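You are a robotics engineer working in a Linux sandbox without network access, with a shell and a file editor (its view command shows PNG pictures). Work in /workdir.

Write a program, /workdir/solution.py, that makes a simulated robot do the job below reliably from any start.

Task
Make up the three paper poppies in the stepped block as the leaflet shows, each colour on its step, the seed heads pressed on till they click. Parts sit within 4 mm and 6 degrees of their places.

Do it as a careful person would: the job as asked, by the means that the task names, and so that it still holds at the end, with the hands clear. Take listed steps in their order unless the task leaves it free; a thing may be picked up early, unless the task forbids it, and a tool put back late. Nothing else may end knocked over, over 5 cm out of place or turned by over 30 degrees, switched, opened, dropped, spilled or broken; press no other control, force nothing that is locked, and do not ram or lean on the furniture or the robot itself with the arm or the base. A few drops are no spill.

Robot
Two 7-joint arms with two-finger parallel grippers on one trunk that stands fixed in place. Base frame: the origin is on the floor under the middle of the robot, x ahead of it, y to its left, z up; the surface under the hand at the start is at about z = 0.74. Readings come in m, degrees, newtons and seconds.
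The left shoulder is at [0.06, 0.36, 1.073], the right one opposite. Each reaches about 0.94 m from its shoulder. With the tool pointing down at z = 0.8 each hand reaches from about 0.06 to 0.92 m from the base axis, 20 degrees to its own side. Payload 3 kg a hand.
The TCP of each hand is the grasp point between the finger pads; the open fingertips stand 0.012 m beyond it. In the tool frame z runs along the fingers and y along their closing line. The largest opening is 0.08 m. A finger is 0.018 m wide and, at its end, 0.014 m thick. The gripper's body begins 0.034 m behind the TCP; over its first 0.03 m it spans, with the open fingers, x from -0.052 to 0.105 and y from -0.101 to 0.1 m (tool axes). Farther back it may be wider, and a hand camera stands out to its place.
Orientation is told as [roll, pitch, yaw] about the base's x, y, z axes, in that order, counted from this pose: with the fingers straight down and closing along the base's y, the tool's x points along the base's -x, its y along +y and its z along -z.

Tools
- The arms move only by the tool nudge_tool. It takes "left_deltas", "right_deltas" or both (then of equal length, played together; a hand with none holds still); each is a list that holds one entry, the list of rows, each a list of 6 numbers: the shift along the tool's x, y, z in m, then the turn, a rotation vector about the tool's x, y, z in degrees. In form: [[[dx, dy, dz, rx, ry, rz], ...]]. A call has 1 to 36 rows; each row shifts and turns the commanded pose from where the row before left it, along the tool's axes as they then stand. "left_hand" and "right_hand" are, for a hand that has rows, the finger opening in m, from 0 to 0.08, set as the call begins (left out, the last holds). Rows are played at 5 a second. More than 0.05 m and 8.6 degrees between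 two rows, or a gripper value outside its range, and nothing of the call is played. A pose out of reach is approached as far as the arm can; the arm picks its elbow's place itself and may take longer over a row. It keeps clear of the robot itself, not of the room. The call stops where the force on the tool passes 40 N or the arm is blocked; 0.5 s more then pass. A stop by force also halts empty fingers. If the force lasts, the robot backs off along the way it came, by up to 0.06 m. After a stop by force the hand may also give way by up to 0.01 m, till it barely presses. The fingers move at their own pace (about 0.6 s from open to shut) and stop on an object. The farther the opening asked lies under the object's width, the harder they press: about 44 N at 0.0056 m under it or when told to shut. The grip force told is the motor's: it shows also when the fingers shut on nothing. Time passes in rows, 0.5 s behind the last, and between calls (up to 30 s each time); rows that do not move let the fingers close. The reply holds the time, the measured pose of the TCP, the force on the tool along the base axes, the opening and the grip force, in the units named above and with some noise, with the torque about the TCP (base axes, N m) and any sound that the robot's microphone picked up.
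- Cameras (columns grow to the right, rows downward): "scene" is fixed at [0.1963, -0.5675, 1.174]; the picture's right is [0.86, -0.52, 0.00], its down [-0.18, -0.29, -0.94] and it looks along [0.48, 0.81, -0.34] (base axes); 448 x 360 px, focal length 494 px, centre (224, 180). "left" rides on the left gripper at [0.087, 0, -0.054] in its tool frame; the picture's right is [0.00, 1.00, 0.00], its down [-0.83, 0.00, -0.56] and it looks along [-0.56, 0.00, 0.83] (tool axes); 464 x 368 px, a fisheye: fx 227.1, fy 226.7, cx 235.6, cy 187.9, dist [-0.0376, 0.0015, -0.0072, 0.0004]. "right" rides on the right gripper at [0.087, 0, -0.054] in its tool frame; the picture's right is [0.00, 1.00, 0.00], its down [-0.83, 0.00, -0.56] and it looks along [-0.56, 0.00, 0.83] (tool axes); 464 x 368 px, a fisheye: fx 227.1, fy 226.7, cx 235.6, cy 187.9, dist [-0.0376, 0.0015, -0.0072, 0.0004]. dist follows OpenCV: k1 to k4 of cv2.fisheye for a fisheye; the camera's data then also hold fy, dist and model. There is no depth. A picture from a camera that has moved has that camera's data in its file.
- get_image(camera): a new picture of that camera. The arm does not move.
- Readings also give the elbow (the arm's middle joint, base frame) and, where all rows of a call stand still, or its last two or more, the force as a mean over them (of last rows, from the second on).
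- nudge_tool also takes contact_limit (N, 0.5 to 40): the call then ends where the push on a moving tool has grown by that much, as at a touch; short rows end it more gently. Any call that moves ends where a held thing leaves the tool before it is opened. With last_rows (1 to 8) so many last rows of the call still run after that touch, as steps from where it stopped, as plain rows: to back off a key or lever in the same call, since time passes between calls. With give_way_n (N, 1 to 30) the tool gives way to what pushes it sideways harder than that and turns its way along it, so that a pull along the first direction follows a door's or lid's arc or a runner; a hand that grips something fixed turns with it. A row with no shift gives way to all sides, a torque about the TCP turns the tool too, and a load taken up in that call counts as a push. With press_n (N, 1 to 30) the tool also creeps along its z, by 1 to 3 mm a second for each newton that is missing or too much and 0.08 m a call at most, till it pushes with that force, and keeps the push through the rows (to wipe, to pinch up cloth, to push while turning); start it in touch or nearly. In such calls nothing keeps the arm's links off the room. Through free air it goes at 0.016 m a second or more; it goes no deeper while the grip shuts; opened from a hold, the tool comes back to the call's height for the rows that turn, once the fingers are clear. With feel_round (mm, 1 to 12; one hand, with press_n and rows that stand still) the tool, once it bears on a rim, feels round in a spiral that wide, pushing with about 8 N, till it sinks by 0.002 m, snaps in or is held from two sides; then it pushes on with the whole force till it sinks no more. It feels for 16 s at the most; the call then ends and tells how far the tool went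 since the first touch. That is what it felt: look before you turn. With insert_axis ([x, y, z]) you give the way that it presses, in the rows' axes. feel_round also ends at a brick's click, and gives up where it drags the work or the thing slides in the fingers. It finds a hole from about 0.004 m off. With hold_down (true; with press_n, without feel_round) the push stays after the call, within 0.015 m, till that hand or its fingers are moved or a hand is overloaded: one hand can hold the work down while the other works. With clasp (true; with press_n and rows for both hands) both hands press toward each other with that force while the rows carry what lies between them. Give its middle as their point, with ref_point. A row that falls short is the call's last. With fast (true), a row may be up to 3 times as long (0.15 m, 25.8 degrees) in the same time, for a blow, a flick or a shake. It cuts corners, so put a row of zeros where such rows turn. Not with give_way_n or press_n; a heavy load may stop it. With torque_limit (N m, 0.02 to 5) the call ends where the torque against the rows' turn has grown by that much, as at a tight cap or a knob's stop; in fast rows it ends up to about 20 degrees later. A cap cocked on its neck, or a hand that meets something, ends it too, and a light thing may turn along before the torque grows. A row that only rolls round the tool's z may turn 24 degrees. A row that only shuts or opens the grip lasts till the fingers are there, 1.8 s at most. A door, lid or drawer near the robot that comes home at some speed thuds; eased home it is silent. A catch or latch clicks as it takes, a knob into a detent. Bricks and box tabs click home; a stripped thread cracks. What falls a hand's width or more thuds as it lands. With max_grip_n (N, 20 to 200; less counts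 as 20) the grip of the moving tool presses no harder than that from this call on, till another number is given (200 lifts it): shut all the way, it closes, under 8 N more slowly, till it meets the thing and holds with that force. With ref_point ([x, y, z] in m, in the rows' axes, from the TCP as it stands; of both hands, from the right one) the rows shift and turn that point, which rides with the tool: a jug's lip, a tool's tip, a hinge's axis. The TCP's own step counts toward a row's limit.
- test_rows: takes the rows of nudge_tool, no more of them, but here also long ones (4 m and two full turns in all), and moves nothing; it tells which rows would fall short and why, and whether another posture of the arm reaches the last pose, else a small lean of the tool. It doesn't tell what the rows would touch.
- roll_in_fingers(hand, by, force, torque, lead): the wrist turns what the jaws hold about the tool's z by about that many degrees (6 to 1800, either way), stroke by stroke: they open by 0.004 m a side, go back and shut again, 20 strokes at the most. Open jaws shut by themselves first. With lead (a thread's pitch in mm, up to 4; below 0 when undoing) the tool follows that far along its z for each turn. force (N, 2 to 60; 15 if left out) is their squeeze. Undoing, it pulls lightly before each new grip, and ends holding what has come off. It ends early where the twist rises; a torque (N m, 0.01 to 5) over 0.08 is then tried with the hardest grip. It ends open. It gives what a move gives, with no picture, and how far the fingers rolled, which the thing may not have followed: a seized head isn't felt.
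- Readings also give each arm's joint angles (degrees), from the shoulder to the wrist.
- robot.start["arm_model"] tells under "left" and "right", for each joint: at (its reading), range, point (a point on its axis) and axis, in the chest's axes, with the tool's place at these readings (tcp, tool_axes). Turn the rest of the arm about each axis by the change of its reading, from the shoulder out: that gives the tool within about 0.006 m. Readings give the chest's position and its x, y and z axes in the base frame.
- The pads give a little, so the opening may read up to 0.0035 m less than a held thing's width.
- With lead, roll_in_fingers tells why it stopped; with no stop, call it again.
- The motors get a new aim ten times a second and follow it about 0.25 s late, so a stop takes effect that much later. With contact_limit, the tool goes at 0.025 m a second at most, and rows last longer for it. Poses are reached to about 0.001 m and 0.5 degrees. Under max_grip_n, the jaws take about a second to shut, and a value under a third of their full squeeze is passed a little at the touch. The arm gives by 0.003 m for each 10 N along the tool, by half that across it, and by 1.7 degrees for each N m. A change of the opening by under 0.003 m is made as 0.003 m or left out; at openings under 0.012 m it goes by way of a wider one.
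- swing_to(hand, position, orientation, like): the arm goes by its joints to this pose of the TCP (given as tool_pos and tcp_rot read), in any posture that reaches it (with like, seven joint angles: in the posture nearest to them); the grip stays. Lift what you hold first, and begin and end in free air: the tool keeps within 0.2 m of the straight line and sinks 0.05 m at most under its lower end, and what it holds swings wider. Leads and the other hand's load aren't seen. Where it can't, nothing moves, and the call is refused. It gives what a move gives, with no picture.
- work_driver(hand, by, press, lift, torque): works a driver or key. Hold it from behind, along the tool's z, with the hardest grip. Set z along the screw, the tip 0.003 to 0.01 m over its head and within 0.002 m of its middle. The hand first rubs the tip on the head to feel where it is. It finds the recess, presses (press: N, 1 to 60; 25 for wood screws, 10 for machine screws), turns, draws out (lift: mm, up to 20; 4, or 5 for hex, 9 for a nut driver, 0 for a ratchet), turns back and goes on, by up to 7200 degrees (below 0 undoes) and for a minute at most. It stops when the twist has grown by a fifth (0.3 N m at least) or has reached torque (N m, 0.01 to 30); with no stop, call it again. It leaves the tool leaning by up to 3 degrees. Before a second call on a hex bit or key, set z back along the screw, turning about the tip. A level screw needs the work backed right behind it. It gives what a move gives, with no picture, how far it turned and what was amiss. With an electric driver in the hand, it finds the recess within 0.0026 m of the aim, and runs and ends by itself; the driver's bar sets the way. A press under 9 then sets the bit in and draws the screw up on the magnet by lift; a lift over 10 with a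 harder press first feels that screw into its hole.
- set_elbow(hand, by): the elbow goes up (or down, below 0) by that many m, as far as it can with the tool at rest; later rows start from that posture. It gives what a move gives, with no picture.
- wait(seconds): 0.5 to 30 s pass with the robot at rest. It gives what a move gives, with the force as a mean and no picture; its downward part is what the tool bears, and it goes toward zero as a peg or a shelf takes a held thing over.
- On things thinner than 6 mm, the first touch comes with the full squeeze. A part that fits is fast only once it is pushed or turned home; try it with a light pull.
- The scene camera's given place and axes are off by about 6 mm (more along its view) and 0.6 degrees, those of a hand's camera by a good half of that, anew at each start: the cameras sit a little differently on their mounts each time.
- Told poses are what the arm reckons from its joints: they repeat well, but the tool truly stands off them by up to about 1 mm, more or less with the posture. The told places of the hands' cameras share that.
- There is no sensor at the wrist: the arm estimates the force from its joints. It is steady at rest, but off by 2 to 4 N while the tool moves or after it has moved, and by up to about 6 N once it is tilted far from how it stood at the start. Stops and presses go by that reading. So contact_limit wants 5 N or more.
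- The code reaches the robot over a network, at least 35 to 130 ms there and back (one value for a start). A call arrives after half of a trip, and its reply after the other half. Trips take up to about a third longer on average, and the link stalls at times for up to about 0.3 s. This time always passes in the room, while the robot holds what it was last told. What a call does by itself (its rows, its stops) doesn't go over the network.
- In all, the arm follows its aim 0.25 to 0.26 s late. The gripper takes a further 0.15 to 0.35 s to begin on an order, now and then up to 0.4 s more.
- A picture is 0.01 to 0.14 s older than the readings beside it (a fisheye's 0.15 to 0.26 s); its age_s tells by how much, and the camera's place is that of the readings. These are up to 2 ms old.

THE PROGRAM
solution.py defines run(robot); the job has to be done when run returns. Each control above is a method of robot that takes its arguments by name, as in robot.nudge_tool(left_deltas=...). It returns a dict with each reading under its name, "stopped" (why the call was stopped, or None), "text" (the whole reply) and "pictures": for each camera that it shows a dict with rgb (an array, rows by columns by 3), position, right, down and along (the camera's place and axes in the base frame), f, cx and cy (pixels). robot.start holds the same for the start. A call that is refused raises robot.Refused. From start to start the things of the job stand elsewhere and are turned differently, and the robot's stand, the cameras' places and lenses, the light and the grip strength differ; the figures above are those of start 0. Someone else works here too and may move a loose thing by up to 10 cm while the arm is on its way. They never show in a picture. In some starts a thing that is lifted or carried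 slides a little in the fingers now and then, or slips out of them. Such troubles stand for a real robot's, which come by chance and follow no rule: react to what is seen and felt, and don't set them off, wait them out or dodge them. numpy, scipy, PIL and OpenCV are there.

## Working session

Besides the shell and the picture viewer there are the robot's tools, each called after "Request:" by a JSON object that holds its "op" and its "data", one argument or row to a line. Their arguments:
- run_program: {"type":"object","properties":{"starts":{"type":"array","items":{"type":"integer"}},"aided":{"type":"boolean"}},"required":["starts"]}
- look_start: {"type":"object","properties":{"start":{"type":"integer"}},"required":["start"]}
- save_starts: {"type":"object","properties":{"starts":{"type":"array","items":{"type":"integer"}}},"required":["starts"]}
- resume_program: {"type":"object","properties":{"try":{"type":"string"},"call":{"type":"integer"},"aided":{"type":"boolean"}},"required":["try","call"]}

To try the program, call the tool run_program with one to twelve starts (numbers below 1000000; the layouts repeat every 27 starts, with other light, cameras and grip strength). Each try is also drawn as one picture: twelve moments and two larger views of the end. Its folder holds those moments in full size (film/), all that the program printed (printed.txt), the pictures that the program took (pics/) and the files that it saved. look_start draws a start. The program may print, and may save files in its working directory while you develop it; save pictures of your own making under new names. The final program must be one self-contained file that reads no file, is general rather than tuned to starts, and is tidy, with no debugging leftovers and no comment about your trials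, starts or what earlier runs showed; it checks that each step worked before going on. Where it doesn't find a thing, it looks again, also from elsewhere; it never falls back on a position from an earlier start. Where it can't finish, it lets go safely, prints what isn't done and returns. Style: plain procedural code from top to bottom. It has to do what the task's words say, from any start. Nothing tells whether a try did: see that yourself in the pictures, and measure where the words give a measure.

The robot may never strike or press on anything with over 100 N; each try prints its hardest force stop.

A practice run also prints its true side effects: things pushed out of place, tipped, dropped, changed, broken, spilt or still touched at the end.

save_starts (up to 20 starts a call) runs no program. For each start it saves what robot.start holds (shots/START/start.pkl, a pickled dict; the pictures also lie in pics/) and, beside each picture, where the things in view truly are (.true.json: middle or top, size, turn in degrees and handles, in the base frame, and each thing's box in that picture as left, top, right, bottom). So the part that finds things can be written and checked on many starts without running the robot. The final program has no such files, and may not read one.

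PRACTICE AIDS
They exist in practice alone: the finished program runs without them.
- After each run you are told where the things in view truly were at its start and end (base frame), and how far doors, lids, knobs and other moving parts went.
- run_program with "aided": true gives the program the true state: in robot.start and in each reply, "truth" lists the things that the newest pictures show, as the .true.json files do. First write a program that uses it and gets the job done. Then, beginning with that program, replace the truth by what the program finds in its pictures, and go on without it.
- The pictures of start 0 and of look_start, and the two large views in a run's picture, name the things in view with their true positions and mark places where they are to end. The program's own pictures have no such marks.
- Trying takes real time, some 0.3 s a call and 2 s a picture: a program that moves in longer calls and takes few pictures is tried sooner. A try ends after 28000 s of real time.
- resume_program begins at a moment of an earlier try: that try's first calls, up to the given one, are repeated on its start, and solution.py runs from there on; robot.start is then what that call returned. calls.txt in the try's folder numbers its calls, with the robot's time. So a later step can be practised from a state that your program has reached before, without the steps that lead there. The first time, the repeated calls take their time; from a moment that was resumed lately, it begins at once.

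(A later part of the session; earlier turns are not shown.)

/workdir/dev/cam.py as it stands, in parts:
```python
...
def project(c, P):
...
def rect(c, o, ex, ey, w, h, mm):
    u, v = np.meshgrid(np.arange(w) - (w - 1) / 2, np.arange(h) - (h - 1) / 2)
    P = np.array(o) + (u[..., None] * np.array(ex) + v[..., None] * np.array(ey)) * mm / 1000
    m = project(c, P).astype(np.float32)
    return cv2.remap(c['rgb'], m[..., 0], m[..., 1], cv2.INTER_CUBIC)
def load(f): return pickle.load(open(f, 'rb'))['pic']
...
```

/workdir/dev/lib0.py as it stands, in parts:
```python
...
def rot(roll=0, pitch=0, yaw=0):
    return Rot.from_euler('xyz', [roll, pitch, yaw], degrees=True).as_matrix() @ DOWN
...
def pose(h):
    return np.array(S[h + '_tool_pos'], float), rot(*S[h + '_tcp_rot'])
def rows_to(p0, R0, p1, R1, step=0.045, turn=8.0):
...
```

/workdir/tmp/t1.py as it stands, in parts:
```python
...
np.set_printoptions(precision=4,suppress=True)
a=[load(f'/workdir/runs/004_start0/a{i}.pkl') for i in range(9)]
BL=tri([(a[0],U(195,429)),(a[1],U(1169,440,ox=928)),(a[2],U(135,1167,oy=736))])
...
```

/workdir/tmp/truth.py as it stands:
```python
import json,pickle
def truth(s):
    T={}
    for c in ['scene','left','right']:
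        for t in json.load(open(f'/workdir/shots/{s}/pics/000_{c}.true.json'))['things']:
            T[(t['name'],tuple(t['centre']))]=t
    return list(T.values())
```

View /workdir/runs/013_start5/film.png

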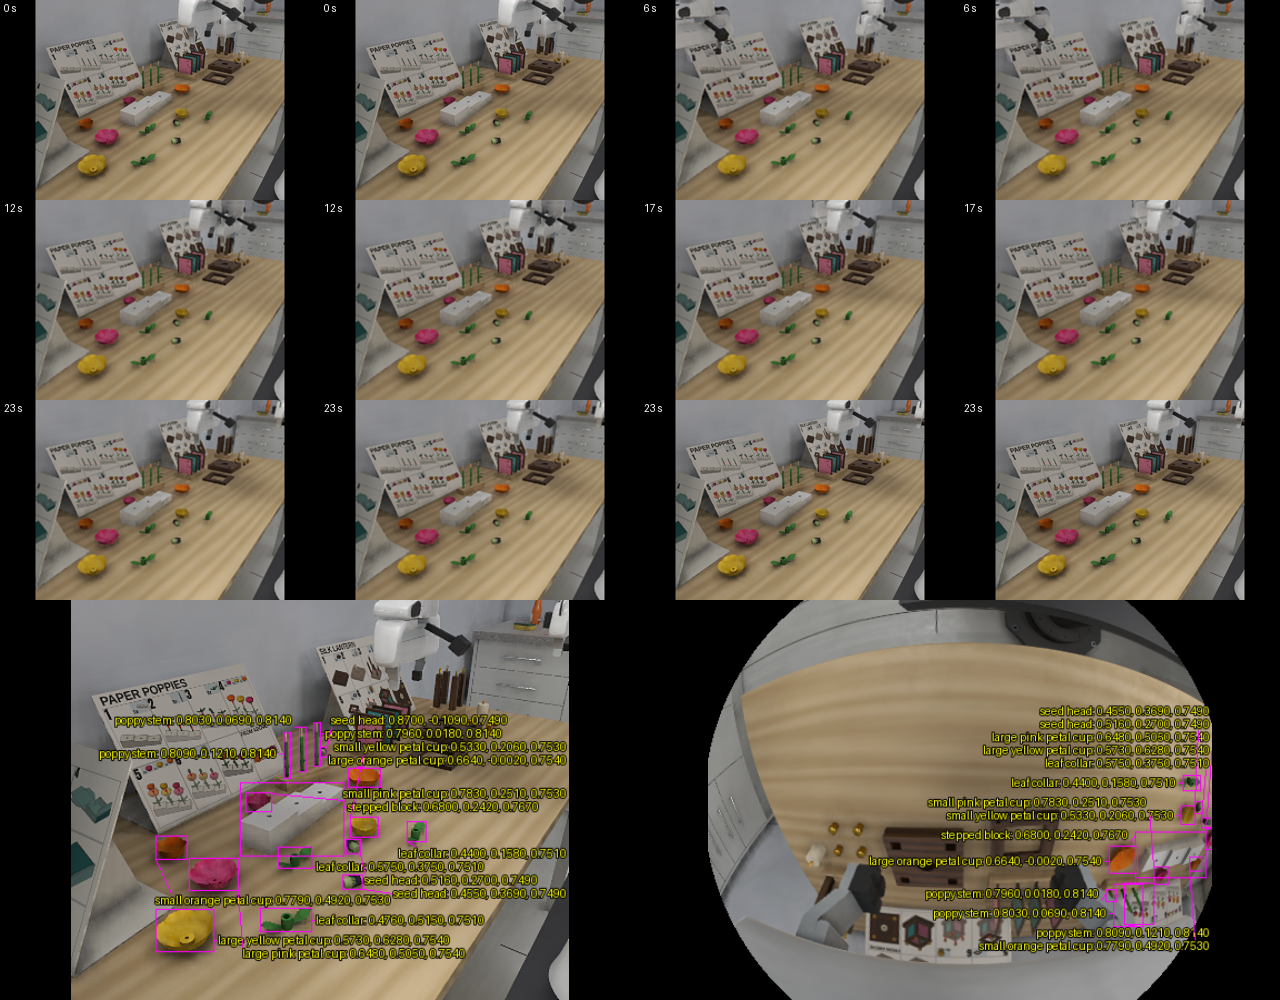

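View /workdir/tmp/z.png

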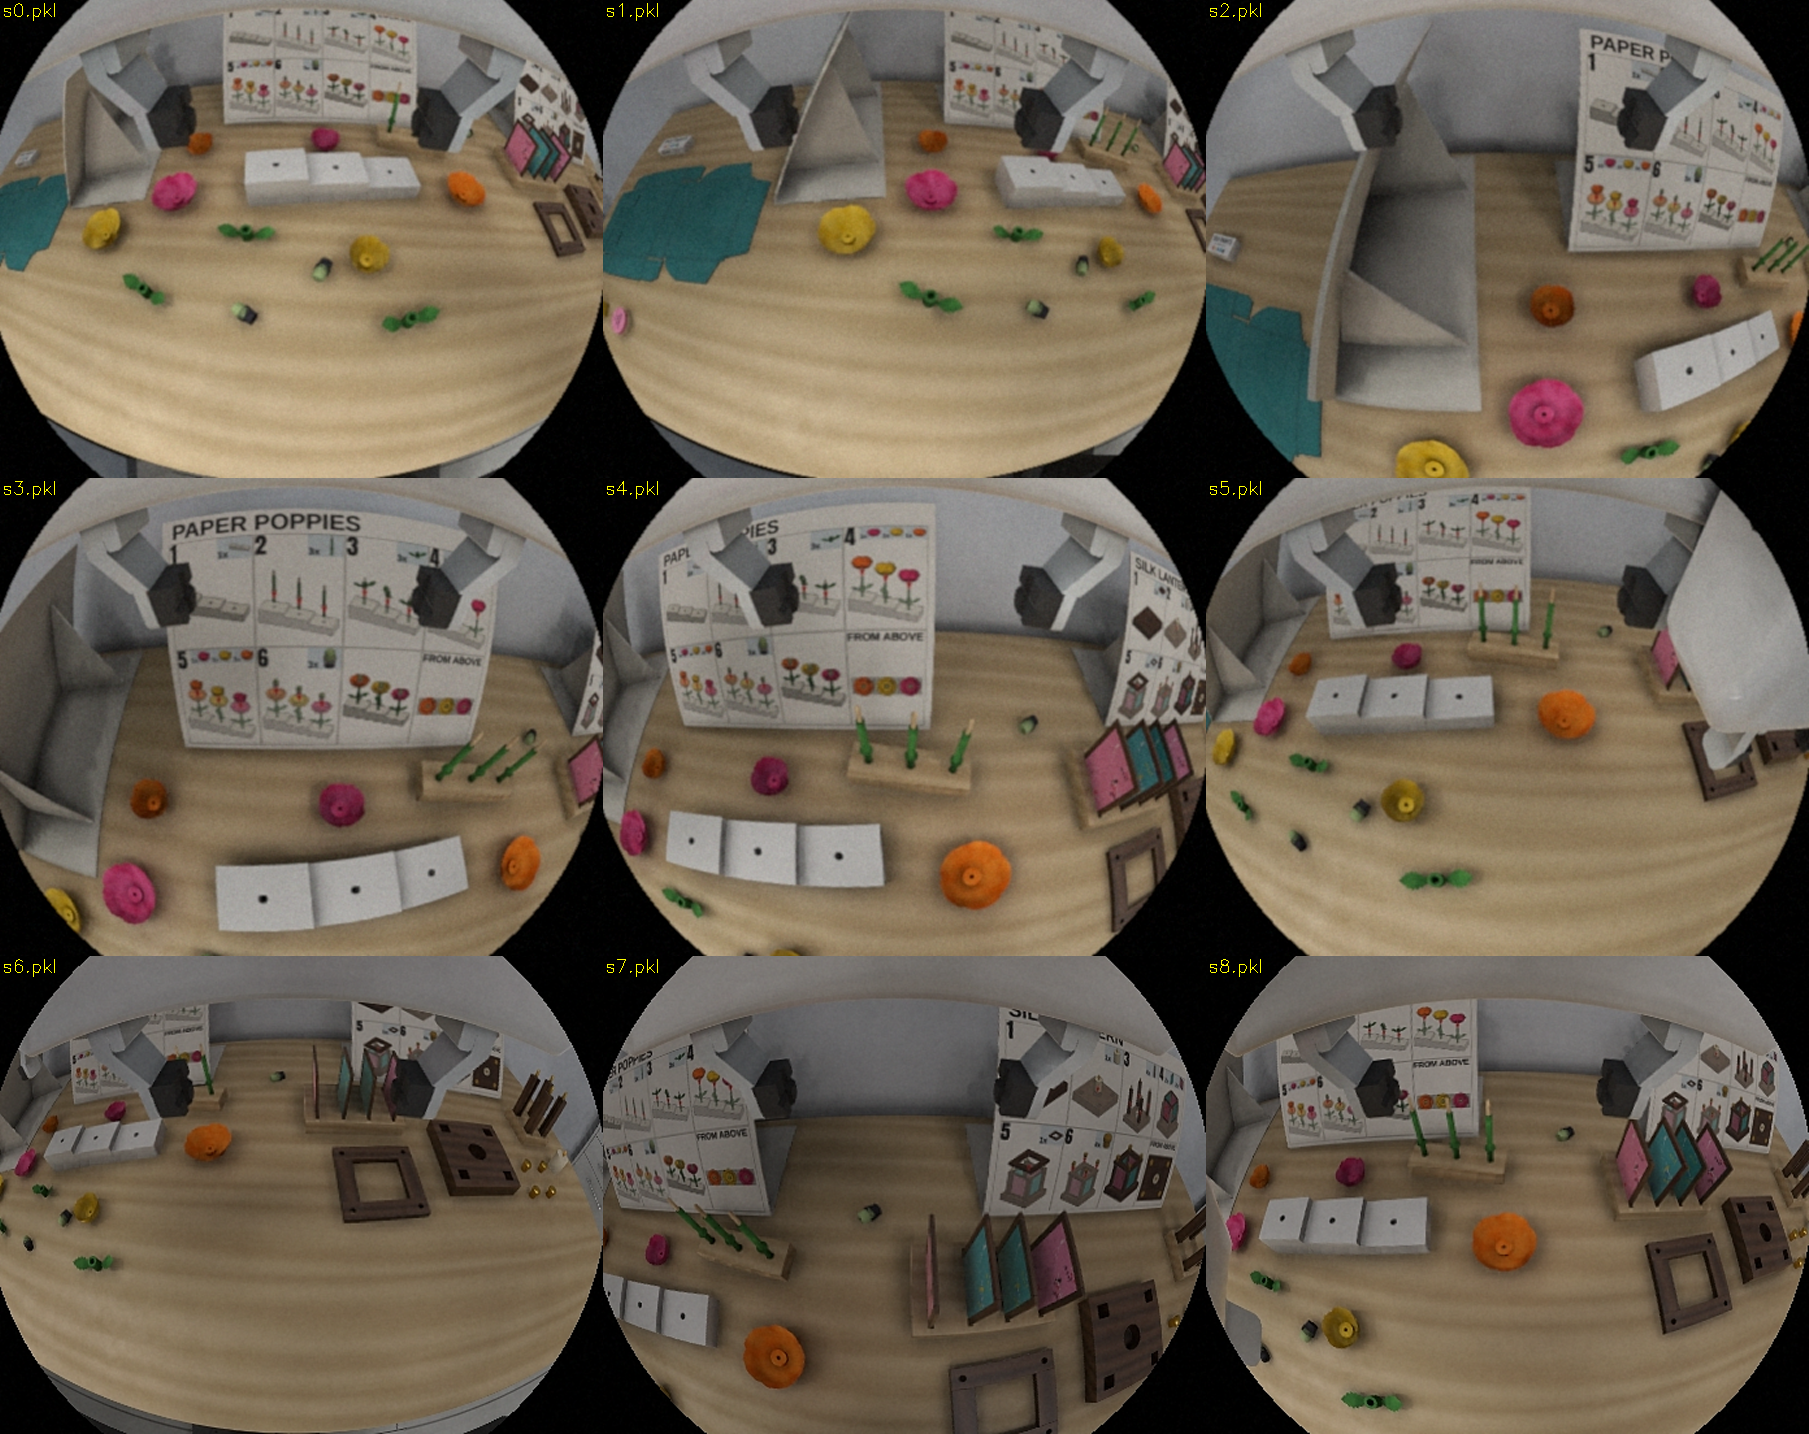

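```bash
cd /workdir && python3 -c "
import pickle
for s in (2,4,5,15):
  for k in (0,5,6,8):
    st=pickle.load(open(f'runs/013_start{s}/s{k}.pkl','rb'))['state']
    print(s,k,st['left_tool_pos'],st['left_joint angles'],st['left_elbow'],st['right_tool_pos'],st['right_joint angles'],st['left_contact_force'],st['stopped'])
st=pickle.load(open('shots/5/start.pkl','rb'))
print(st['arm_model']['left'])
for s in range(27):
    st=pickle.load(open(f'shots/{s}/start.pkl','rb'));print(s,st['chest position'],st['left_tool_pos'],st['right_tool_pos'],st['left_joint angles'])
"
```

```text
2 0 [0.4193, 0.2998, 1.0496] [6.3, -31.6, 3.0, 152.8, 1.9, 58.6, 8.0] [-0.035, 0.366, 1.385] [0.6067, -0.1779, 1.0149] [14.2, 8.2, 4.3, 116.8, -0.7, 55.0, 18.9] [1.4, -0.7, -1.6] None
2 5 [0.4203, 0.0795, 1.0497] [36.7, -14.1, 1.2, 137.6, 0.4, 56.5, 37.7] [0.061, 0.357, 1.4] [0.6066, -0.1779, 1.0148] [14.2, 8.2, 4.3, 116.8, -0.7, 55.0, 18.9] [2.3, -0.9, -1.2] None
2 6 [0.3499, 0.4494, 1.0498] [11.5, -49.9, -27.1, 160.6, -22.1, 67.5, 2.1] [-0.1229, 0.4359, 1.3331] [0.4195, -0.1497, 1.0502] [19.8, -21.8, 10.1, 144.5, 4.4, 57.0, 26.8] [0.5, -0.5, -1.5] None
2 8 [0.3499, 0.4496, 1.0498] [11.5, -49.8, -27.2, 160.6, -22.1, 67.5, 2.1] [-0.1229, 0.4359, 1.3331] [0.5997, 0.0007, 1.0502] [25.2, 18.7, 9.8, 96.7, -3.5, 64.8, 35.9] [0.4, -0.3, -1.7] None
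4 0 [0.42, 0.3004, 1.0499] [1.4, -31.7, 7.7, 152.6, 4.6, 58.9, 5.6] [-0.0369, 0.3509, 1.385] [0.4068, -0.0547, 1.0483] [35.5, -13.2, 5.6, 136.8, 1.6, 56.4, 40.1] [0.3, 0.0, 1.2] None
4 5 [0.4251, 0.0831, 1.0499] [29.7, -13.1, 6.6, 136.0, 3.7, 58.7, 36.9] [0.0619, 0.3479, 1.399] [0.4005, -0.0531, 1.0485] [36.0, -15.0, 6.3, 139.1, 0.1, 53.5, 38.7] [22.3, -1.5, 0.1] None
4 6 [0.4206, 0.1061, 1.0511] [28.7, -16.3, 5.9, 139.0, 3.0, 58.7, 36.1] [0.047, 0.3571, 1.399] [0.4187, -0.1504, 1.0499] [30.7, -21.4, -0.5, 144.4, 0.2, 57.2, 30.6] [-1.3, -0.8, 0.4] None
4 8 [0.4206, 0.1065, 1.051] [28.6, -16.3, 5.9, 139.1, 3.0, 58.7, 36.1] [0.047, 0.3571, 1.399] [0.6004, 0.0007, 1.051] [34.3, 18.5, -0.6, 96.6, 0.2, 64.7, 33.7] [-2.0, -0.8, 0.9] None
5 0 [0.42, 0.3, 1.0502] [4.5, -31.5, 4.8, 152.7, 2.9, 58.7, 7.2] [-0.0359, 0.361, 1.3852] [0.4817, -0.0616, 1.0114] [31.1, -1.3, 4.2, 129.4, 0.1, 51.8, 35.1] [0.3, 0.4, -0.5] None
5 5 [0.519, 0.0805, 1.0496] [30.1, -0.7, 1.3, 122.8, -0.2, 57.4, 32.2] [0.1269, 0.319, 1.3898] [0.4816, -0.0618, 1.0112] [31.0, -1.4, 4.2, 129.6, 0.0, 51.7, 35.2] [1.0, 0.5, 0.3] stopped in row 7 (right hand): the force on the tool passed its limit at 40 N (the readings are from after the stop) (hand on the other arm); the commanded pose is now the measured one
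5 6 [0.5012, 0.1277, 1.0501] [28.0, -6.8, -0.2, 129.7, -0.3, 57.4, 30.4] [0.0989, 0.3388, 1.397] [0.4192, -0.1488, 1.0507] [28.8, -21.3, 1.4, 144.2, 1.1, 57.1, 29.8] [0.9, 0.0, 0.0] None
5 8 [0.5012, 0.1282, 1.0501] [28.0, -6.9, -0.3, 129.7, -0.3, 57.4, 30.4] [0.099, 0.34, 1.3968] [0.5992, 0.0007, 1.0496] [32.5, 18.6, 1.3, 96.6, -0.1, 64.9, 34.0] [0.2, 0.6, -0.4] None
15 0 [0.4195, 0.2992, 1.0502] [-5.8, -32.5, 14.7, 152.5, 9.0, 59.4, 2.1] [-0.04, 0.3288, 1.3821] [0.4658, -0.4686, 1.101] [-15.0, -23.6, 0.0, 138.6, 0.0, 64.9, -14.9] [-0.8, 1.8, 1.5] None
15 5 [0.4199, 0.0802, 1.0505] [24.3, -14.8, 13.1, 137.7, 3.9, 56.7, 34.8] [0.0501, 0.3439, 1.399] [0.4658, -0.468, 1.1011] [-15.0, -23.6, 0.0, 138.7, 0.0, 64.9, -14.9] [1.0, 0.6, 1.6] None
15 6 [0.3494, 0.4503, 1.05] [0.8, -47.0, -17.3, 161.2, -13.9, 65.1, -5.3] [-0.1169, 0.3869, 1.346] [0.4208, -0.1496, 1.0496] [2.3, -23.7, 26.7, 144.1, 12.3, 57.9, 20.5] [-1.0, 1.4, 2.6] None
15 8 [0.3493, 0.4501, 1.05] [0.8, -46.9, -17.3, 161.2, -13.9, 65.0, -5.3] [-0.1169, 0.3869, 1.346] [0.6001, -0.0003, 1.0497] [8.5, 20.8, 28.9, 96.6, -11.0, 65.3, 40.6] [-1.4, -1.7, 1.8] None
{'at': [4.89, -31.91, 5.37, 145.54, 3.08, 66.17, 8.27], 'range': [[-164.0, 164.0], [-99.0, 99.0], [-164.0, 164.0], [6.0, 174.0], [-164.0, 164.0], [-33.0, 179.0], [-209.0, 119.0]], 'point': [[0.06, 0.36, 0.0], [0.06, 0.36, 0.0], [-0.1064, 0.3742, 0.2682], [-0.0376, 0.3606, 0.3117], [0.3425, 0.3013, 0.2327], [0.3425, 0.3013, 0.2327], [0.4298, 0.2887, 0.1258]], 'axis': [[0.0, 0.0, -1.0], [0.0853, 0.9964, 0.0], [0.5267, -0.0451, -0.8489], [0.1641, 0.9852, 0.0495], [-0.9062, 0.1307, 0.4021], [0.1429, 0.9897, 0.0002], [-0.002, 0.0001, 1.0]], 'slides': [False, False, False, False, False, False, False], 'tcp': [0.43, 0.2887, 0.0258], 'tool_axes': [[-1.0, -0.001, -0.002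], [-0.001, 1.0, -0.0001], [0.002, -0.0001, -1.0]]}
0 [-0.0, -0.0, 1.0728] [0.4482, 0.2931, 1.0755] [0.5832, -0.1987, 1.0821] [4.4, -27.3, 5.0, 145.5, 2.6, 61.8, 7.7]
1 [-0.0002, 0.0, 1.073] [0.4562, 0.3215, 1.075] [0.483, -0.0486, 1.0383] [2.9, -26.4, 2.4, 144.9, 1.2, 61.5, 4.5]
2 [0.0002, -0.0001, 1.073] [0.6117, 0.3251, 1.079] [0.6067, -0.178, 1.0147] [3.6, 0.5, 0.0, 116.7, 0.1, 62.7, 3.7]
3 [-0.0, -0.0, 1.0729] [0.5642, 0.377, 1.0907] [0.4086, -0.0464, 1.0896] [1.6, -8.2, -3.4, 125.1, -0.6, 63.1, -1.7]
4 [-0.0001, 0.0001, 1.0731] [0.4792, 0.4059, 1.0439] [0.4069, -0.0547, 1.0483] [-5.3, -20.0, -0.9, 144.1, -0.4, 55.9, -6.0]
5 [-0.0, 0.0001, 1.0729] [0.4298, 0.2887, 1.0989] [0.4816, -0.0617, 1.0115] [4.9, -31.9, 5.4, 145.5, 3.1, 66.2, 8.3]
6 [0.0, 0.0, 1.0731] [0.5955, 0.3671, 1.0757] [0.6082, -0.1696, 1.0657] [-0.5, -2.2, -0.3, 120.4, 0.0, 61.8, -0.7]
7 [0.0, -0.0, 1.073] [0.5405, 0.3425, 1.0636] [0.4077, -0.04, 1.0917] [0.7, -10.9, 1.3, 132.1, 0.2, 58.7, 1.8]
8 [-0.0001, 0.0, 1.0729] [0.5037, 0.3663, 1.0] [0.5703, -0.0998, 1.0924] [-1.9, -12.3, 1.1, 143.7, 0.3, 48.6, -1.0]
9 [0.0001, -0.0001, 1.073] [0.4843, 0.4347, 1.0978] [0.4093, -0.0285, 1.0977] [-11.7, -21.5, 1.6, 137.2, 0.7, 64.3, -10.5]
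10 [-0.0001, 0.0001, 1.0728] [0.4286, 0.4672, 1.0742] [0.4857, -0.004, 1.0181] [-18.5, -29.2, 2.1, 147.2, 1.2, 61.9, -17.3]
11 [-0.0001, -0.0001, 1.0729] [0.4268, 0.3374, 1.0264] [0.517, -0.1262, 1.006] [-1.3, -29.1, 4.9, 154.5, 2.9, 54.6, 1.2]
12 [0.0001, 0.0, 1.0731] [0.4856, 0.4508, 1.0963] [0.4092, -0.0376, 1.0487] [-11.7, -20.7, -0.3, 136.7, -0.2, 63.9, -12.1]
13 [0.0, -0.0001, 1.073] [0.5259, 0.4559, 1.0517] [0.5313, -0.0385, 1.082] [-13.1, -10.9, 1.4, 134.0, 0.3, 57.0, -11.8]
14 [0.0001, -0.0, 1.0731] [0.5245, 0.2996, 1.0702] [0.5837, -0.1024, 1.012] [2.4, -13.4, 4.8, 133.6, 1.3, 59.8, 6.4]
15 [0.0002, -0.0, 1.073] [0.4178, 0.4392, 1.0562] [0.4659, -0.4684, 1.101] [-15.1, -31.6, 2.5, 151.8, 1.5, 59.8, -13.8]
16 [0.0001, 0.0001, 1.0731] [0.468, 0.4246, 1.0216] [0.6848, -0.041, 1.0435] [-11.5, -19.7, 2.4, 147.4, 1.2, 52.3, -9.9]
17 [0.0, -0.0002, 1.0728] [0.5274, 0.3133, 1.0195] [0.4064, -0.0564, 1.0579] [1.0, -9.6, 4.7, 137.7, 1.0, 51.9, 4.9]
18 [0.0001, -0.0001, 1.0731] [0.4584, 0.416, 0.9959] [0.4797, -0.0695, 1.0076] [-10.0, -19.2, 2.2, 151.2, 0.7, 48.0, -8.7]
19 [0.0001, 0.0001, 1.073] [0.464, 0.3216, 1.0927] [0.4823, -0.051, 1.007] [2.7, -25.8, 2.5, 141.7, 1.2, 64.1, 4.5]
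20 [0.0001, -0.0, 1.073] [0.5115, 0.3449, 1.092] [0.5979, -0.147, 1.0571] [1.2, -17.5, 0.7, 134.4, 0.2, 62.9, 1.8]
21 [0.0, 0.0001, 1.0731] [0.3961, 0.3695, 1.0721] [0.4822, -0.0545, 1.027] [0.3, -38.7, -1.7, 154.4, -1.3, 64.3, -0.6]
22 [0.0, 0.0001, 1.073] [0.5776, 0.3391, 1.0998] [0.4109, -0.5903, 1.0801] [-1.4, -6.2, 3.6, 121.5, 0.4, 64.7, 2.0]
23 [0.0001, 0.0, 1.0731] [0.4217, 0.3814, 1.0028] [0.4063, -0.059, 1.0612] [-6.4, -27.8, 3.1, 157.4, 1.9, 50.4, -4.9]
24 [0.0002, -0.0, 1.073] [0.5085, 0.2624, 1.0553] [0.5099, -0.1547, 1.0732] [6.2, -14.1, 5.8, 136.6, 1.7, 57.5, 11.0]
25 [0.0001, -0.0001, 1.073] [0.4924, 0.3404, 1.0852] [0.5969, -0.1338, 1.0015] [1.5, -20.5, 1.0, 138.2, 0.4, 62.2, 2.3]
26 [-0.0, -0.0001, 1.0728] [0.4061, 0.3243, 1.0661] [0.6664, -0.1846, 1.0716] [3.6, -36.0, 2.2, 153.4, 1.4, 62.5, 4.8]
```

```bash
cd /workdir
cat > tmp/col.py <<'E'
import sys; sys.path[:0]=['dev','tmp']
import pickle,numpy as np,cv2
from cam import *
from truth import truth
np.set_printoptions(precision=2,suppress=True,linewidth=200)
acc={}
for s in range(40):
    st=pickle.load(open(f'shots/{s}/start.pkl','rb'))
    for h in ('left','right'):
        c=st['pictures'][h]; im=cv2.GaussianBlur(c['rgb'].astype(np.float32),(0,0),0.8)
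        tab=np.median(im[40:130,150:320].reshape(-1,3),0)
        body=np.median(im[352:366,180:290].reshape(-1,3),0)
        acc.setdefault('table',[]).append(np.r_[tab/tab[1],tab[1]]); acc.setdefault('body',[]).append(np.r_[body/body[1],body[1]])
        def add(n,P):
            uv=project(c,P)
            if not(np.hypot(uv[0]-235,uv[1]-188)<190 and 5<uv[1]<225): return
            v=im[int(round(uv[1])),int(round(uv[0]))]/tab*[0.8,0.68,0.47]
            hsv=cv2.cvtColor(v.astype(np.float32)[None,None],cv2.COLOR_RGB2HSV)[0,0]
            hsv[0]=(hsv[0]+60)%360-60
            acc.setdefault(n,[]).append(hsv)
        for t in truth(s):
            n=t['name'];P=np.array(t['centre']);y=np.radians(t['yaw']);d=np.array([np.cos(y),np.sin(y),0])
            if 'cup' in n:
                for o in ([.015,0,0.003],[0,.012,0.003],[0,-.012,0.003]): add(n,P+o)
            elif 'block' in n: add(n,P+[0,0,.015]+d*.025); add(n+' side',P+[-.036,0,-.01]+d*.025)
            elif 'collar' in n: add(n,P+d*.025);add(n,P-d*.025)
            elif 'head' in n: add('hg',P+d*.008);add('hb',P-d*.009)
        for k in range(6):
            add('tb',np.array([np.random.uniform(.3,.9),np.random.uniform(-.1,.5),.74]))
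for n,a in acc.items():
    a=np.array(a);print(n,len(a))
    for j in range(a.shape[1]): print('    ',np.percentile(a[:,j],[0,3,15,50,85,97,100]))
E
python3 tmp/col.py; python3 - <<'E'
import pickle,cv2,numpy as np
ims=[]
for s in range(6,30):
    st=pickle.load(open(f'/workdir/shots/{s}/start.pkl','rb'))
    ims.append(st['pictures']['left' if s%3 else 'right']['rgb'][::-1,::-1,::-1])
M=np.vstack([np.hstack(ims[i:i+6]) for i in range(0,24,6)])
cv2.imwrite('/workdir/tmp/z.png',cv2.resize(M,None,fx=.7,fy=.7,interpolation=cv2.INTER_AREA))
E
```

```text
table 80
     [1.06 1.1  1.13 1.17 1.2  1.23 1.31]
     [1. 1. 1. 1. 1. 1. 1.]
     [0.71 0.71 0.72 0.75 0.79 0.81 0.83]
     [ 85.34  96.64 105.47 131.18 153.07 168.75 196.46]
body 80
     [0.95 0.96 1.   1.04 1.07 1.09 1.1 ]
     [1. 1. 1. 1. 1. 1. 1.]
     [0.88 0.9  0.93 0.97 1.01 1.05 1.08]
     [101.56 104.33 120.98 134.35 154.08 170.96 186.53]
stepped block 48
     [39.26 41.02 42.46 46.12 56.75 72.93 85.16]
     [0.09 0.09 0.11 0.13 0.15 0.17 0.22]
     [0.69 0.77 0.79 0.84 0.95 1.05 1.08]
stepped block side 65
     [32.1  35.78 37.71 40.16 43.98 51.25 53.88]
     [0.14 0.15 0.18 0.21 0.24 0.25 0.39]
     [0.52 0.54 0.59 0.65 0.74 0.83 0.91]
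leaf collar 309
     [ 55.47  64.78  97.14 105.89 108.58 110.71 113.3 ]
     [0.35 0.43 0.54 0.57 0.59 0.61 0.67]
     [0.2  0.31 0.37 0.44 0.52 0.58 0.73]
large orange petal cup 192
     [22.46 23.69 24.43 25.52 26.88 27.83 28.81]
     [0.85 0.86 0.88 0.91 0.93 0.96 0.98]
     [0.51 0.61 0.67 0.78 0.9  0.97 1.18]
large yellow petal cup 121
     [42.3  42.76 43.14 44.11 44.77 45.89 47.12]
     [0.75 0.76 0.77 0.81 0.86 0.9  0.92]
     [0.62 0.65 0.7  0.82 0.9  0.99 1.09]
small yellow petal cup 141
     [-8.9  41.54 42.34 43.33 44.44 46.13 46.89]
     [0.36 0.76 0.79 0.84 0.9  0.92 0.99]
     [0.31 0.42 0.49 0.57 0.68 0.8  0.85]
large pink petal cup 79
     [-18.34 -17.74 -17.01 -16.26 -15.23 -12.76   1.5 ]
     [0.35 0.57 0.64 0.67 0.7  0.75 0.81]
     [0.49 0.57 0.63 0.72 0.8  0.87 0.89]
hg 181
     [49.15 55.3  64.57 70.18 75.4  78.82 82.77]
     [0.28 0.33 0.35 0.37 0.39 0.4  0.46]
     [0.2  0.3  0.43 0.54 0.69 0.77 0.86]
hb 182
     [-22.66  10.38  25.96  43.26  67.59  77.44 252.98]
     [0.02 0.05 0.1  0.24 0.34 0.39 0.52]
     [0.11 0.12 0.15 0.2  0.31 0.45 0.55]
tb 283
     [ 24.69  28.42  35.9   37.95  42.17  63.06 103.64]
     [0.07 0.14 0.36 0.41 0.46 0.8  0.95]
     [0.29 0.42 0.57 0.72 0.85 0.93 1.  ]
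small pink petal cup 101
     [-19.53 -18.02 -17.43 -16.34 -15.03 -13.35 -12.14]
     [0.63 0.64 0.66 0.7  0.75 0.78 0.82]
     [0.29 0.38 0.45 0.55 0.66 0.76 0.81]
small orange petal cup 81
     [21.65 22.23 23.03 25.07 26.51 27.51 27.8 ]
     [0.86 0.87 0.89 0.93 0.95 0.97 0.99]
     [0.33 0.38 0.46 0.59 0.68 0.78 0.92]
```

View /workdir/tmp/z.png

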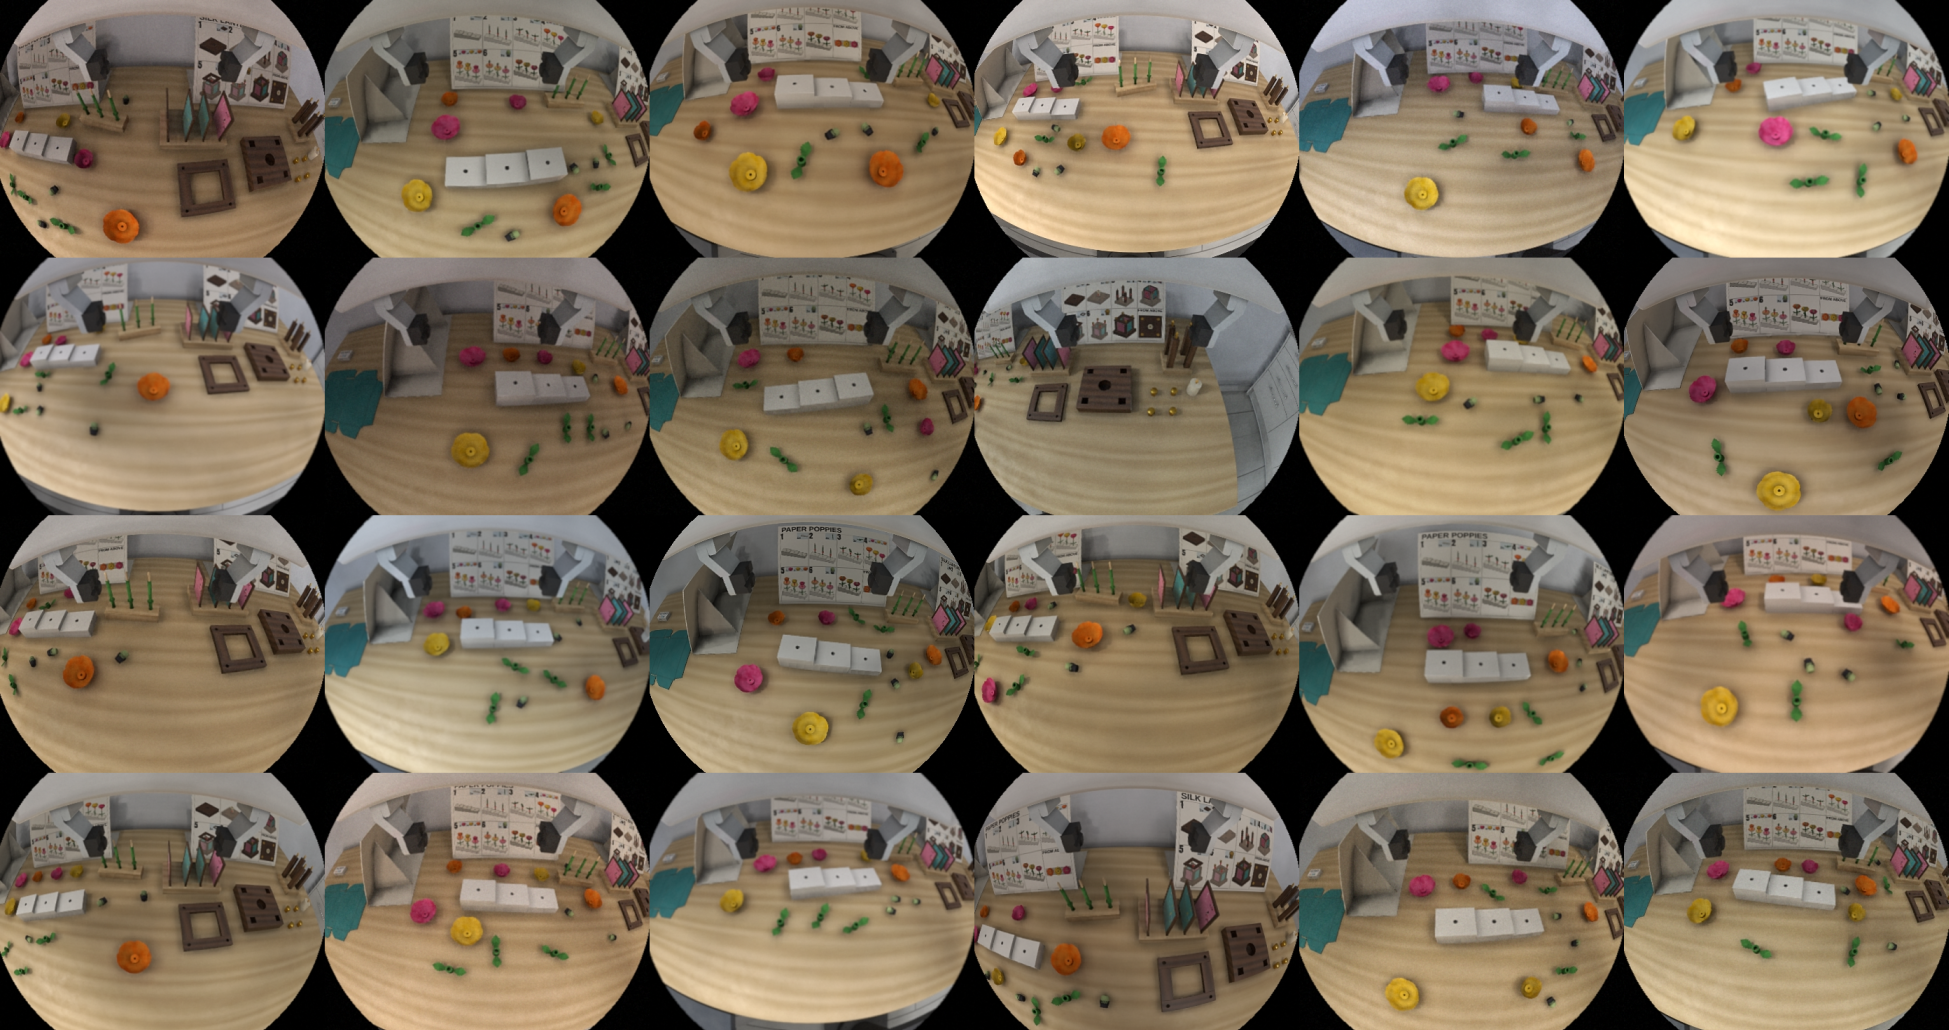

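```bash
cd /workdir && python3 - <<'E'
import sys; sys.path[:0]=['dev','tmp']
import pickle,numpy as np,cv2
from cam import *
def zoom(f,P,span,n=440):
    c=load(f);P=np.array(P);d=P-c['position'];d/=np.linalg.norm(d)
    ex=-np.array(c['right']);ex-=d*(ex@d);ex/=np.linalg.norm(ex);ey=np.cross(d,ex)
    i=rect(c,P,ex,ey,n,n,span/n)[:,:,::-1]
    i=np.clip(i*1.5,0,255).astype(np.uint8);cv2.putText(i,f[-6:],(2,16),0,.6,(0,255,255),1);return i
def tcp(f,o=(0,0,0),h='left'):
    from lib0 import rot
    s=pickle.load(open(f,'rb'))['state'];return np.array(s[h+'_tool_pos'])+rot(*s[h+'_tcp_rot'])@np.array(o)
a='runs/004_start0/';b='runs/010_start0/';h='runs/011_start0/'
I=[zoom(a+'a5.pkl',[.441,.45,.76],100),zoom(a+'a7.pkl',[.408,.226,.75],100),zoom(a+'a8.pkl',[.505,.157,.749],50),zoom(a+'a8.pkl',[.408,.226,.75],100),
 zoom(a+'a4.pkl',tcp(a+'a4.pkl',(0,.045,0)),40),zoom(b+'e0.pkl',tcp(b+'e0.pkl',(0,0,.015)),110),zoom(b+'f0.pkl',tcp(b+'f0.pkl',(0,0,.015)),110),zoom(b+'g0.pkl',tcp(b+'g0.pkl',(0,0,.015)),110),
 zoom(h+'h2.pkl',[.45,0,1.],70),zoom(h+'h7.pkl',tcp(h+'h7.pkl',(0,0,.015)),70),zoom(b+'e2.pkl',[.654,.33,.85],170),zoom(h+'h11.pkl',[.654,.33,.9],120)]
cv2.imwrite('tmp/z.png',np.vstack([np.hstack(I[i:i+4]) for i in (0,4,8)]))
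E
```

```text
(no output)
```

View /workdir/tmp/z.png

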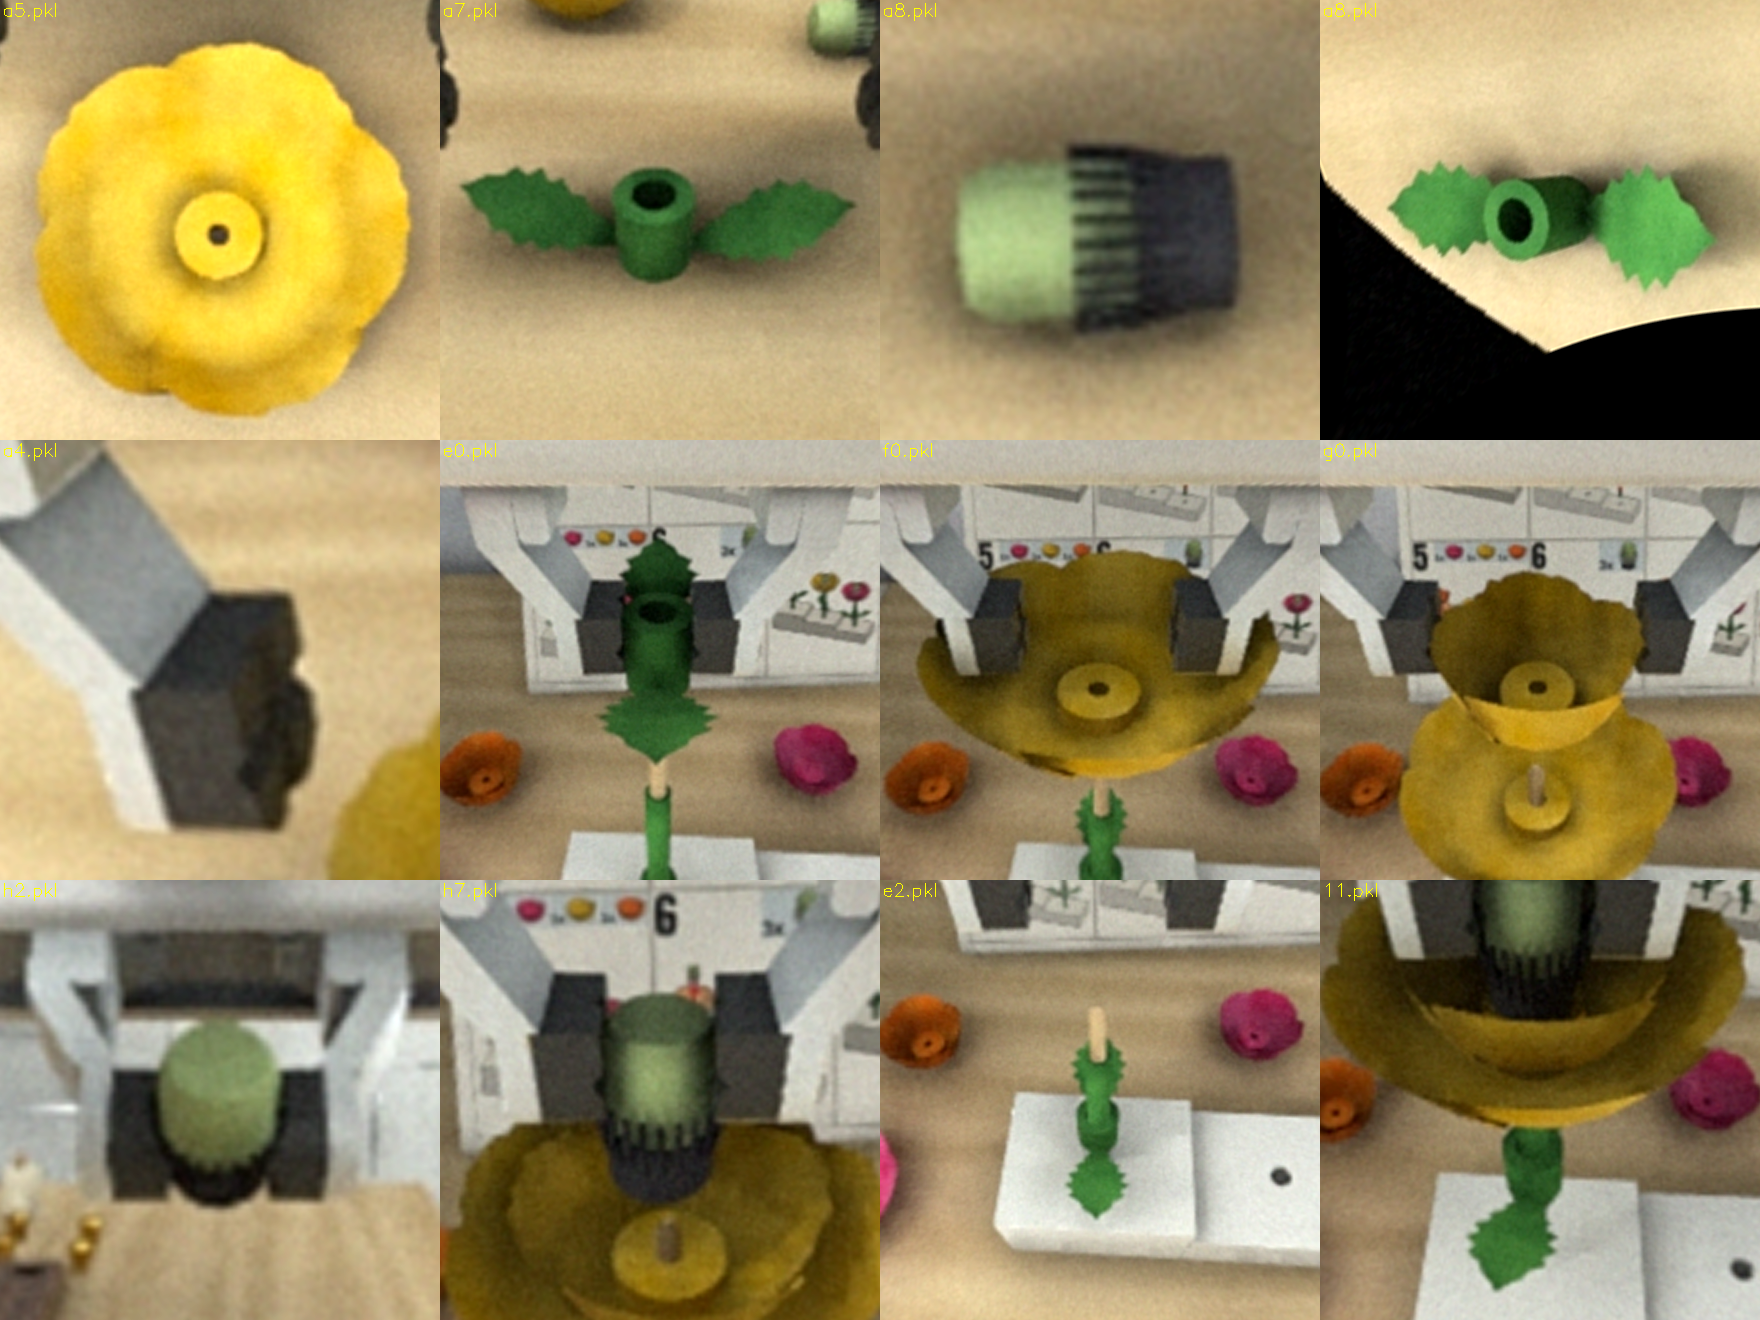

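```bash
cd /workdir && cat > tmp/cls.py <<'E'
import sys; sys.path[:0]=['dev','tmp']
import pickle,numpy as np,cv2
from cam import *
PAL=np.array([[150,120,80],[220,220,220],[0,160,0],[255,110,0],[255,255,0],[255,0,160],[150,255,200],[0,0,0],[0,0,255]],np.uint8)
def label(im):
    sm=cv2.GaussianBlur(im,(0,0),1.0)+0.01
    r,g,b=np.moveaxis(sm/sm.sum(-1,keepdims=True),-1,0)
    X,Y=(r-g)/2**.5,(r+g-2*b)/6**.5
    rho=np.hypot(X,Y);ang=np.degrees(np.arctan2(Y,X))%360
    v=sm.mean(-1)
    L=np.full(v.shape,8,np.uint8)
    L[(abs(X)<0.03)&(abs(Y)<0.045)]=0
    L[(Y<-0.045)&(abs(X+0.02)<0.045)]=1
    L[(X<-0.028)&(Y>-0.045)&(Y<0.05)]=6
    L[(v<0.36)&(rho<0.13)&(L!=6)&~((L==0)&(v>.25))]=7
    L[(rho>0.11)&(ang>140)&(ang<190)]=2
    L[(rho>0.17)&(ang>40)&(ang<71)]=3
    L[(rho>0.12)&(ang>=71)&(ang<105)]=4
    L[(rho>0.11)&((ang>325)|(ang<10))]=5
    return L
if __name__=='__main__':
  ims=[]
  for s,h in ((11,'left'),(12,'right'),(26,'left'),(13,'left'),(10,'left'),(6,'right')):
    st=pickle.load(open(f'shots/{s}/start.pkl','rb'));c=st['pictures'][h];im=c['rgb'].astype(np.float32)
    tab=np.median(im[60:170,150:320].reshape(-1,3),0);print(tab,im.reshape(-1,3).max(0))
    ims+=[c['rgb'][::-1,::-1],PAL[label(im/tab)][::-1,::-1]]
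  tab=np.median(load('runs/004_start0/a3.pkl')['rgb'][100:170,150:320].reshape(-1,3),0)
  for f in ('004_start0/a6','010_start0/e0','011_start0/h7','011_start0/h2'):
    c=load('runs/'+f+'.pkl');ims+=[c['rgb'][::-1,::-1],PAL[label(c['rgb'].astype(np.float32)/tab)][::-1,::-1]]
  cv2.imwrite('tmp/z.png',np.vstack([np.hstack(ims[i:i+4]) for i in range(0,20,4)])[:,:,::-1])
  for s in (2,4,5,15):
    for k in range(6):
        c=load(f'runs/013_start{s}/s{k}.pkl');im=cv2.blur(c['rgb'],(5,5))
        o=[]
        for P in ([.62,.13,.74],[.40,.3,.74],[.72,.38,.74]):
            u,v=project(c,P).astype(int)
            o.append(im[v,u] if 0<v<368 and 0<u<464 else None)
        print(s,k,*o,im[360,235])
E
python3 tmp/cls.py
```

```text
[207. 185. 146.] [255. 246. 220.]
[163. 142. 112.] [225. 203. 195.]
[182. 159. 122.] [240. 215. 195.]
[114.  92.  66.] [163. 148. 142.]
[175. 155. 121.] [246. 221. 221.]
[122.  96.  70.] [223. 191. 170.]
2 0 [173 173 171] [160 143 108] [160 160 158] [128 129 127]
2 1 [181 180 177] [158 140 107] [145 143 140] [144 144 143]
2 2 [169 170 168] None [102  89  67] [141 138 132]
2 3 [170 170 169] None [107  92  70] [131 128 123]
2 4 [141 141 137] None [91 79 58] [123 119 113]
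2 5 [109 104  98] [151 136 105] [149 149 147] [126 126 125]
4 0 [127 108  86] [155 136 110] [163 163 170] [114 113 115]
4 1 [139 119  95] [146 127 102] [161 159 163] [140 137 138]
4 2 [122 105  85] None [81 81 85] [ 99 100 108]
4 3 [127 109  89] None [152 153 160] [107 110 121]
4 4 [129 112  92] None [145 145 151] [119 119 127]
4 5 [143 123  99] [173 153 126] [174 174 182] [122 122 130]
5 0 [146 124  94] [178 156 119] [180 178 174] [153 145 135]
5 1 [128 110  83] [144 125  94] [98 82 61] [125 119 113]
5 2 [131 113  87] None [98 82 61] [136 131 124]
5 3 [134 117  90] None [94 80 59] [134 131 127]
5 4 [146 128  99] None [112  99  82] [146 141 135]
5 5 [134 116  88] [169 150 119] [119 116 113] [141 134 125]
15 0 [148 131  99] [203 205 201] [129 112  81] [143 144 141]
15 1 [148 130  97] [166 167 164] [122 105  77] [157 156 153]
15 2 [153 134 102] None [120 104  78] [163 158 151]
15 3 [138 121  93] None [115 100  75] [139 136 130]
15 4 [147 130 102] None [127 111  83] [144 140 131]
15 5 [152 134 103] [207 209 206] [132 114  85] [143 140 137]
```

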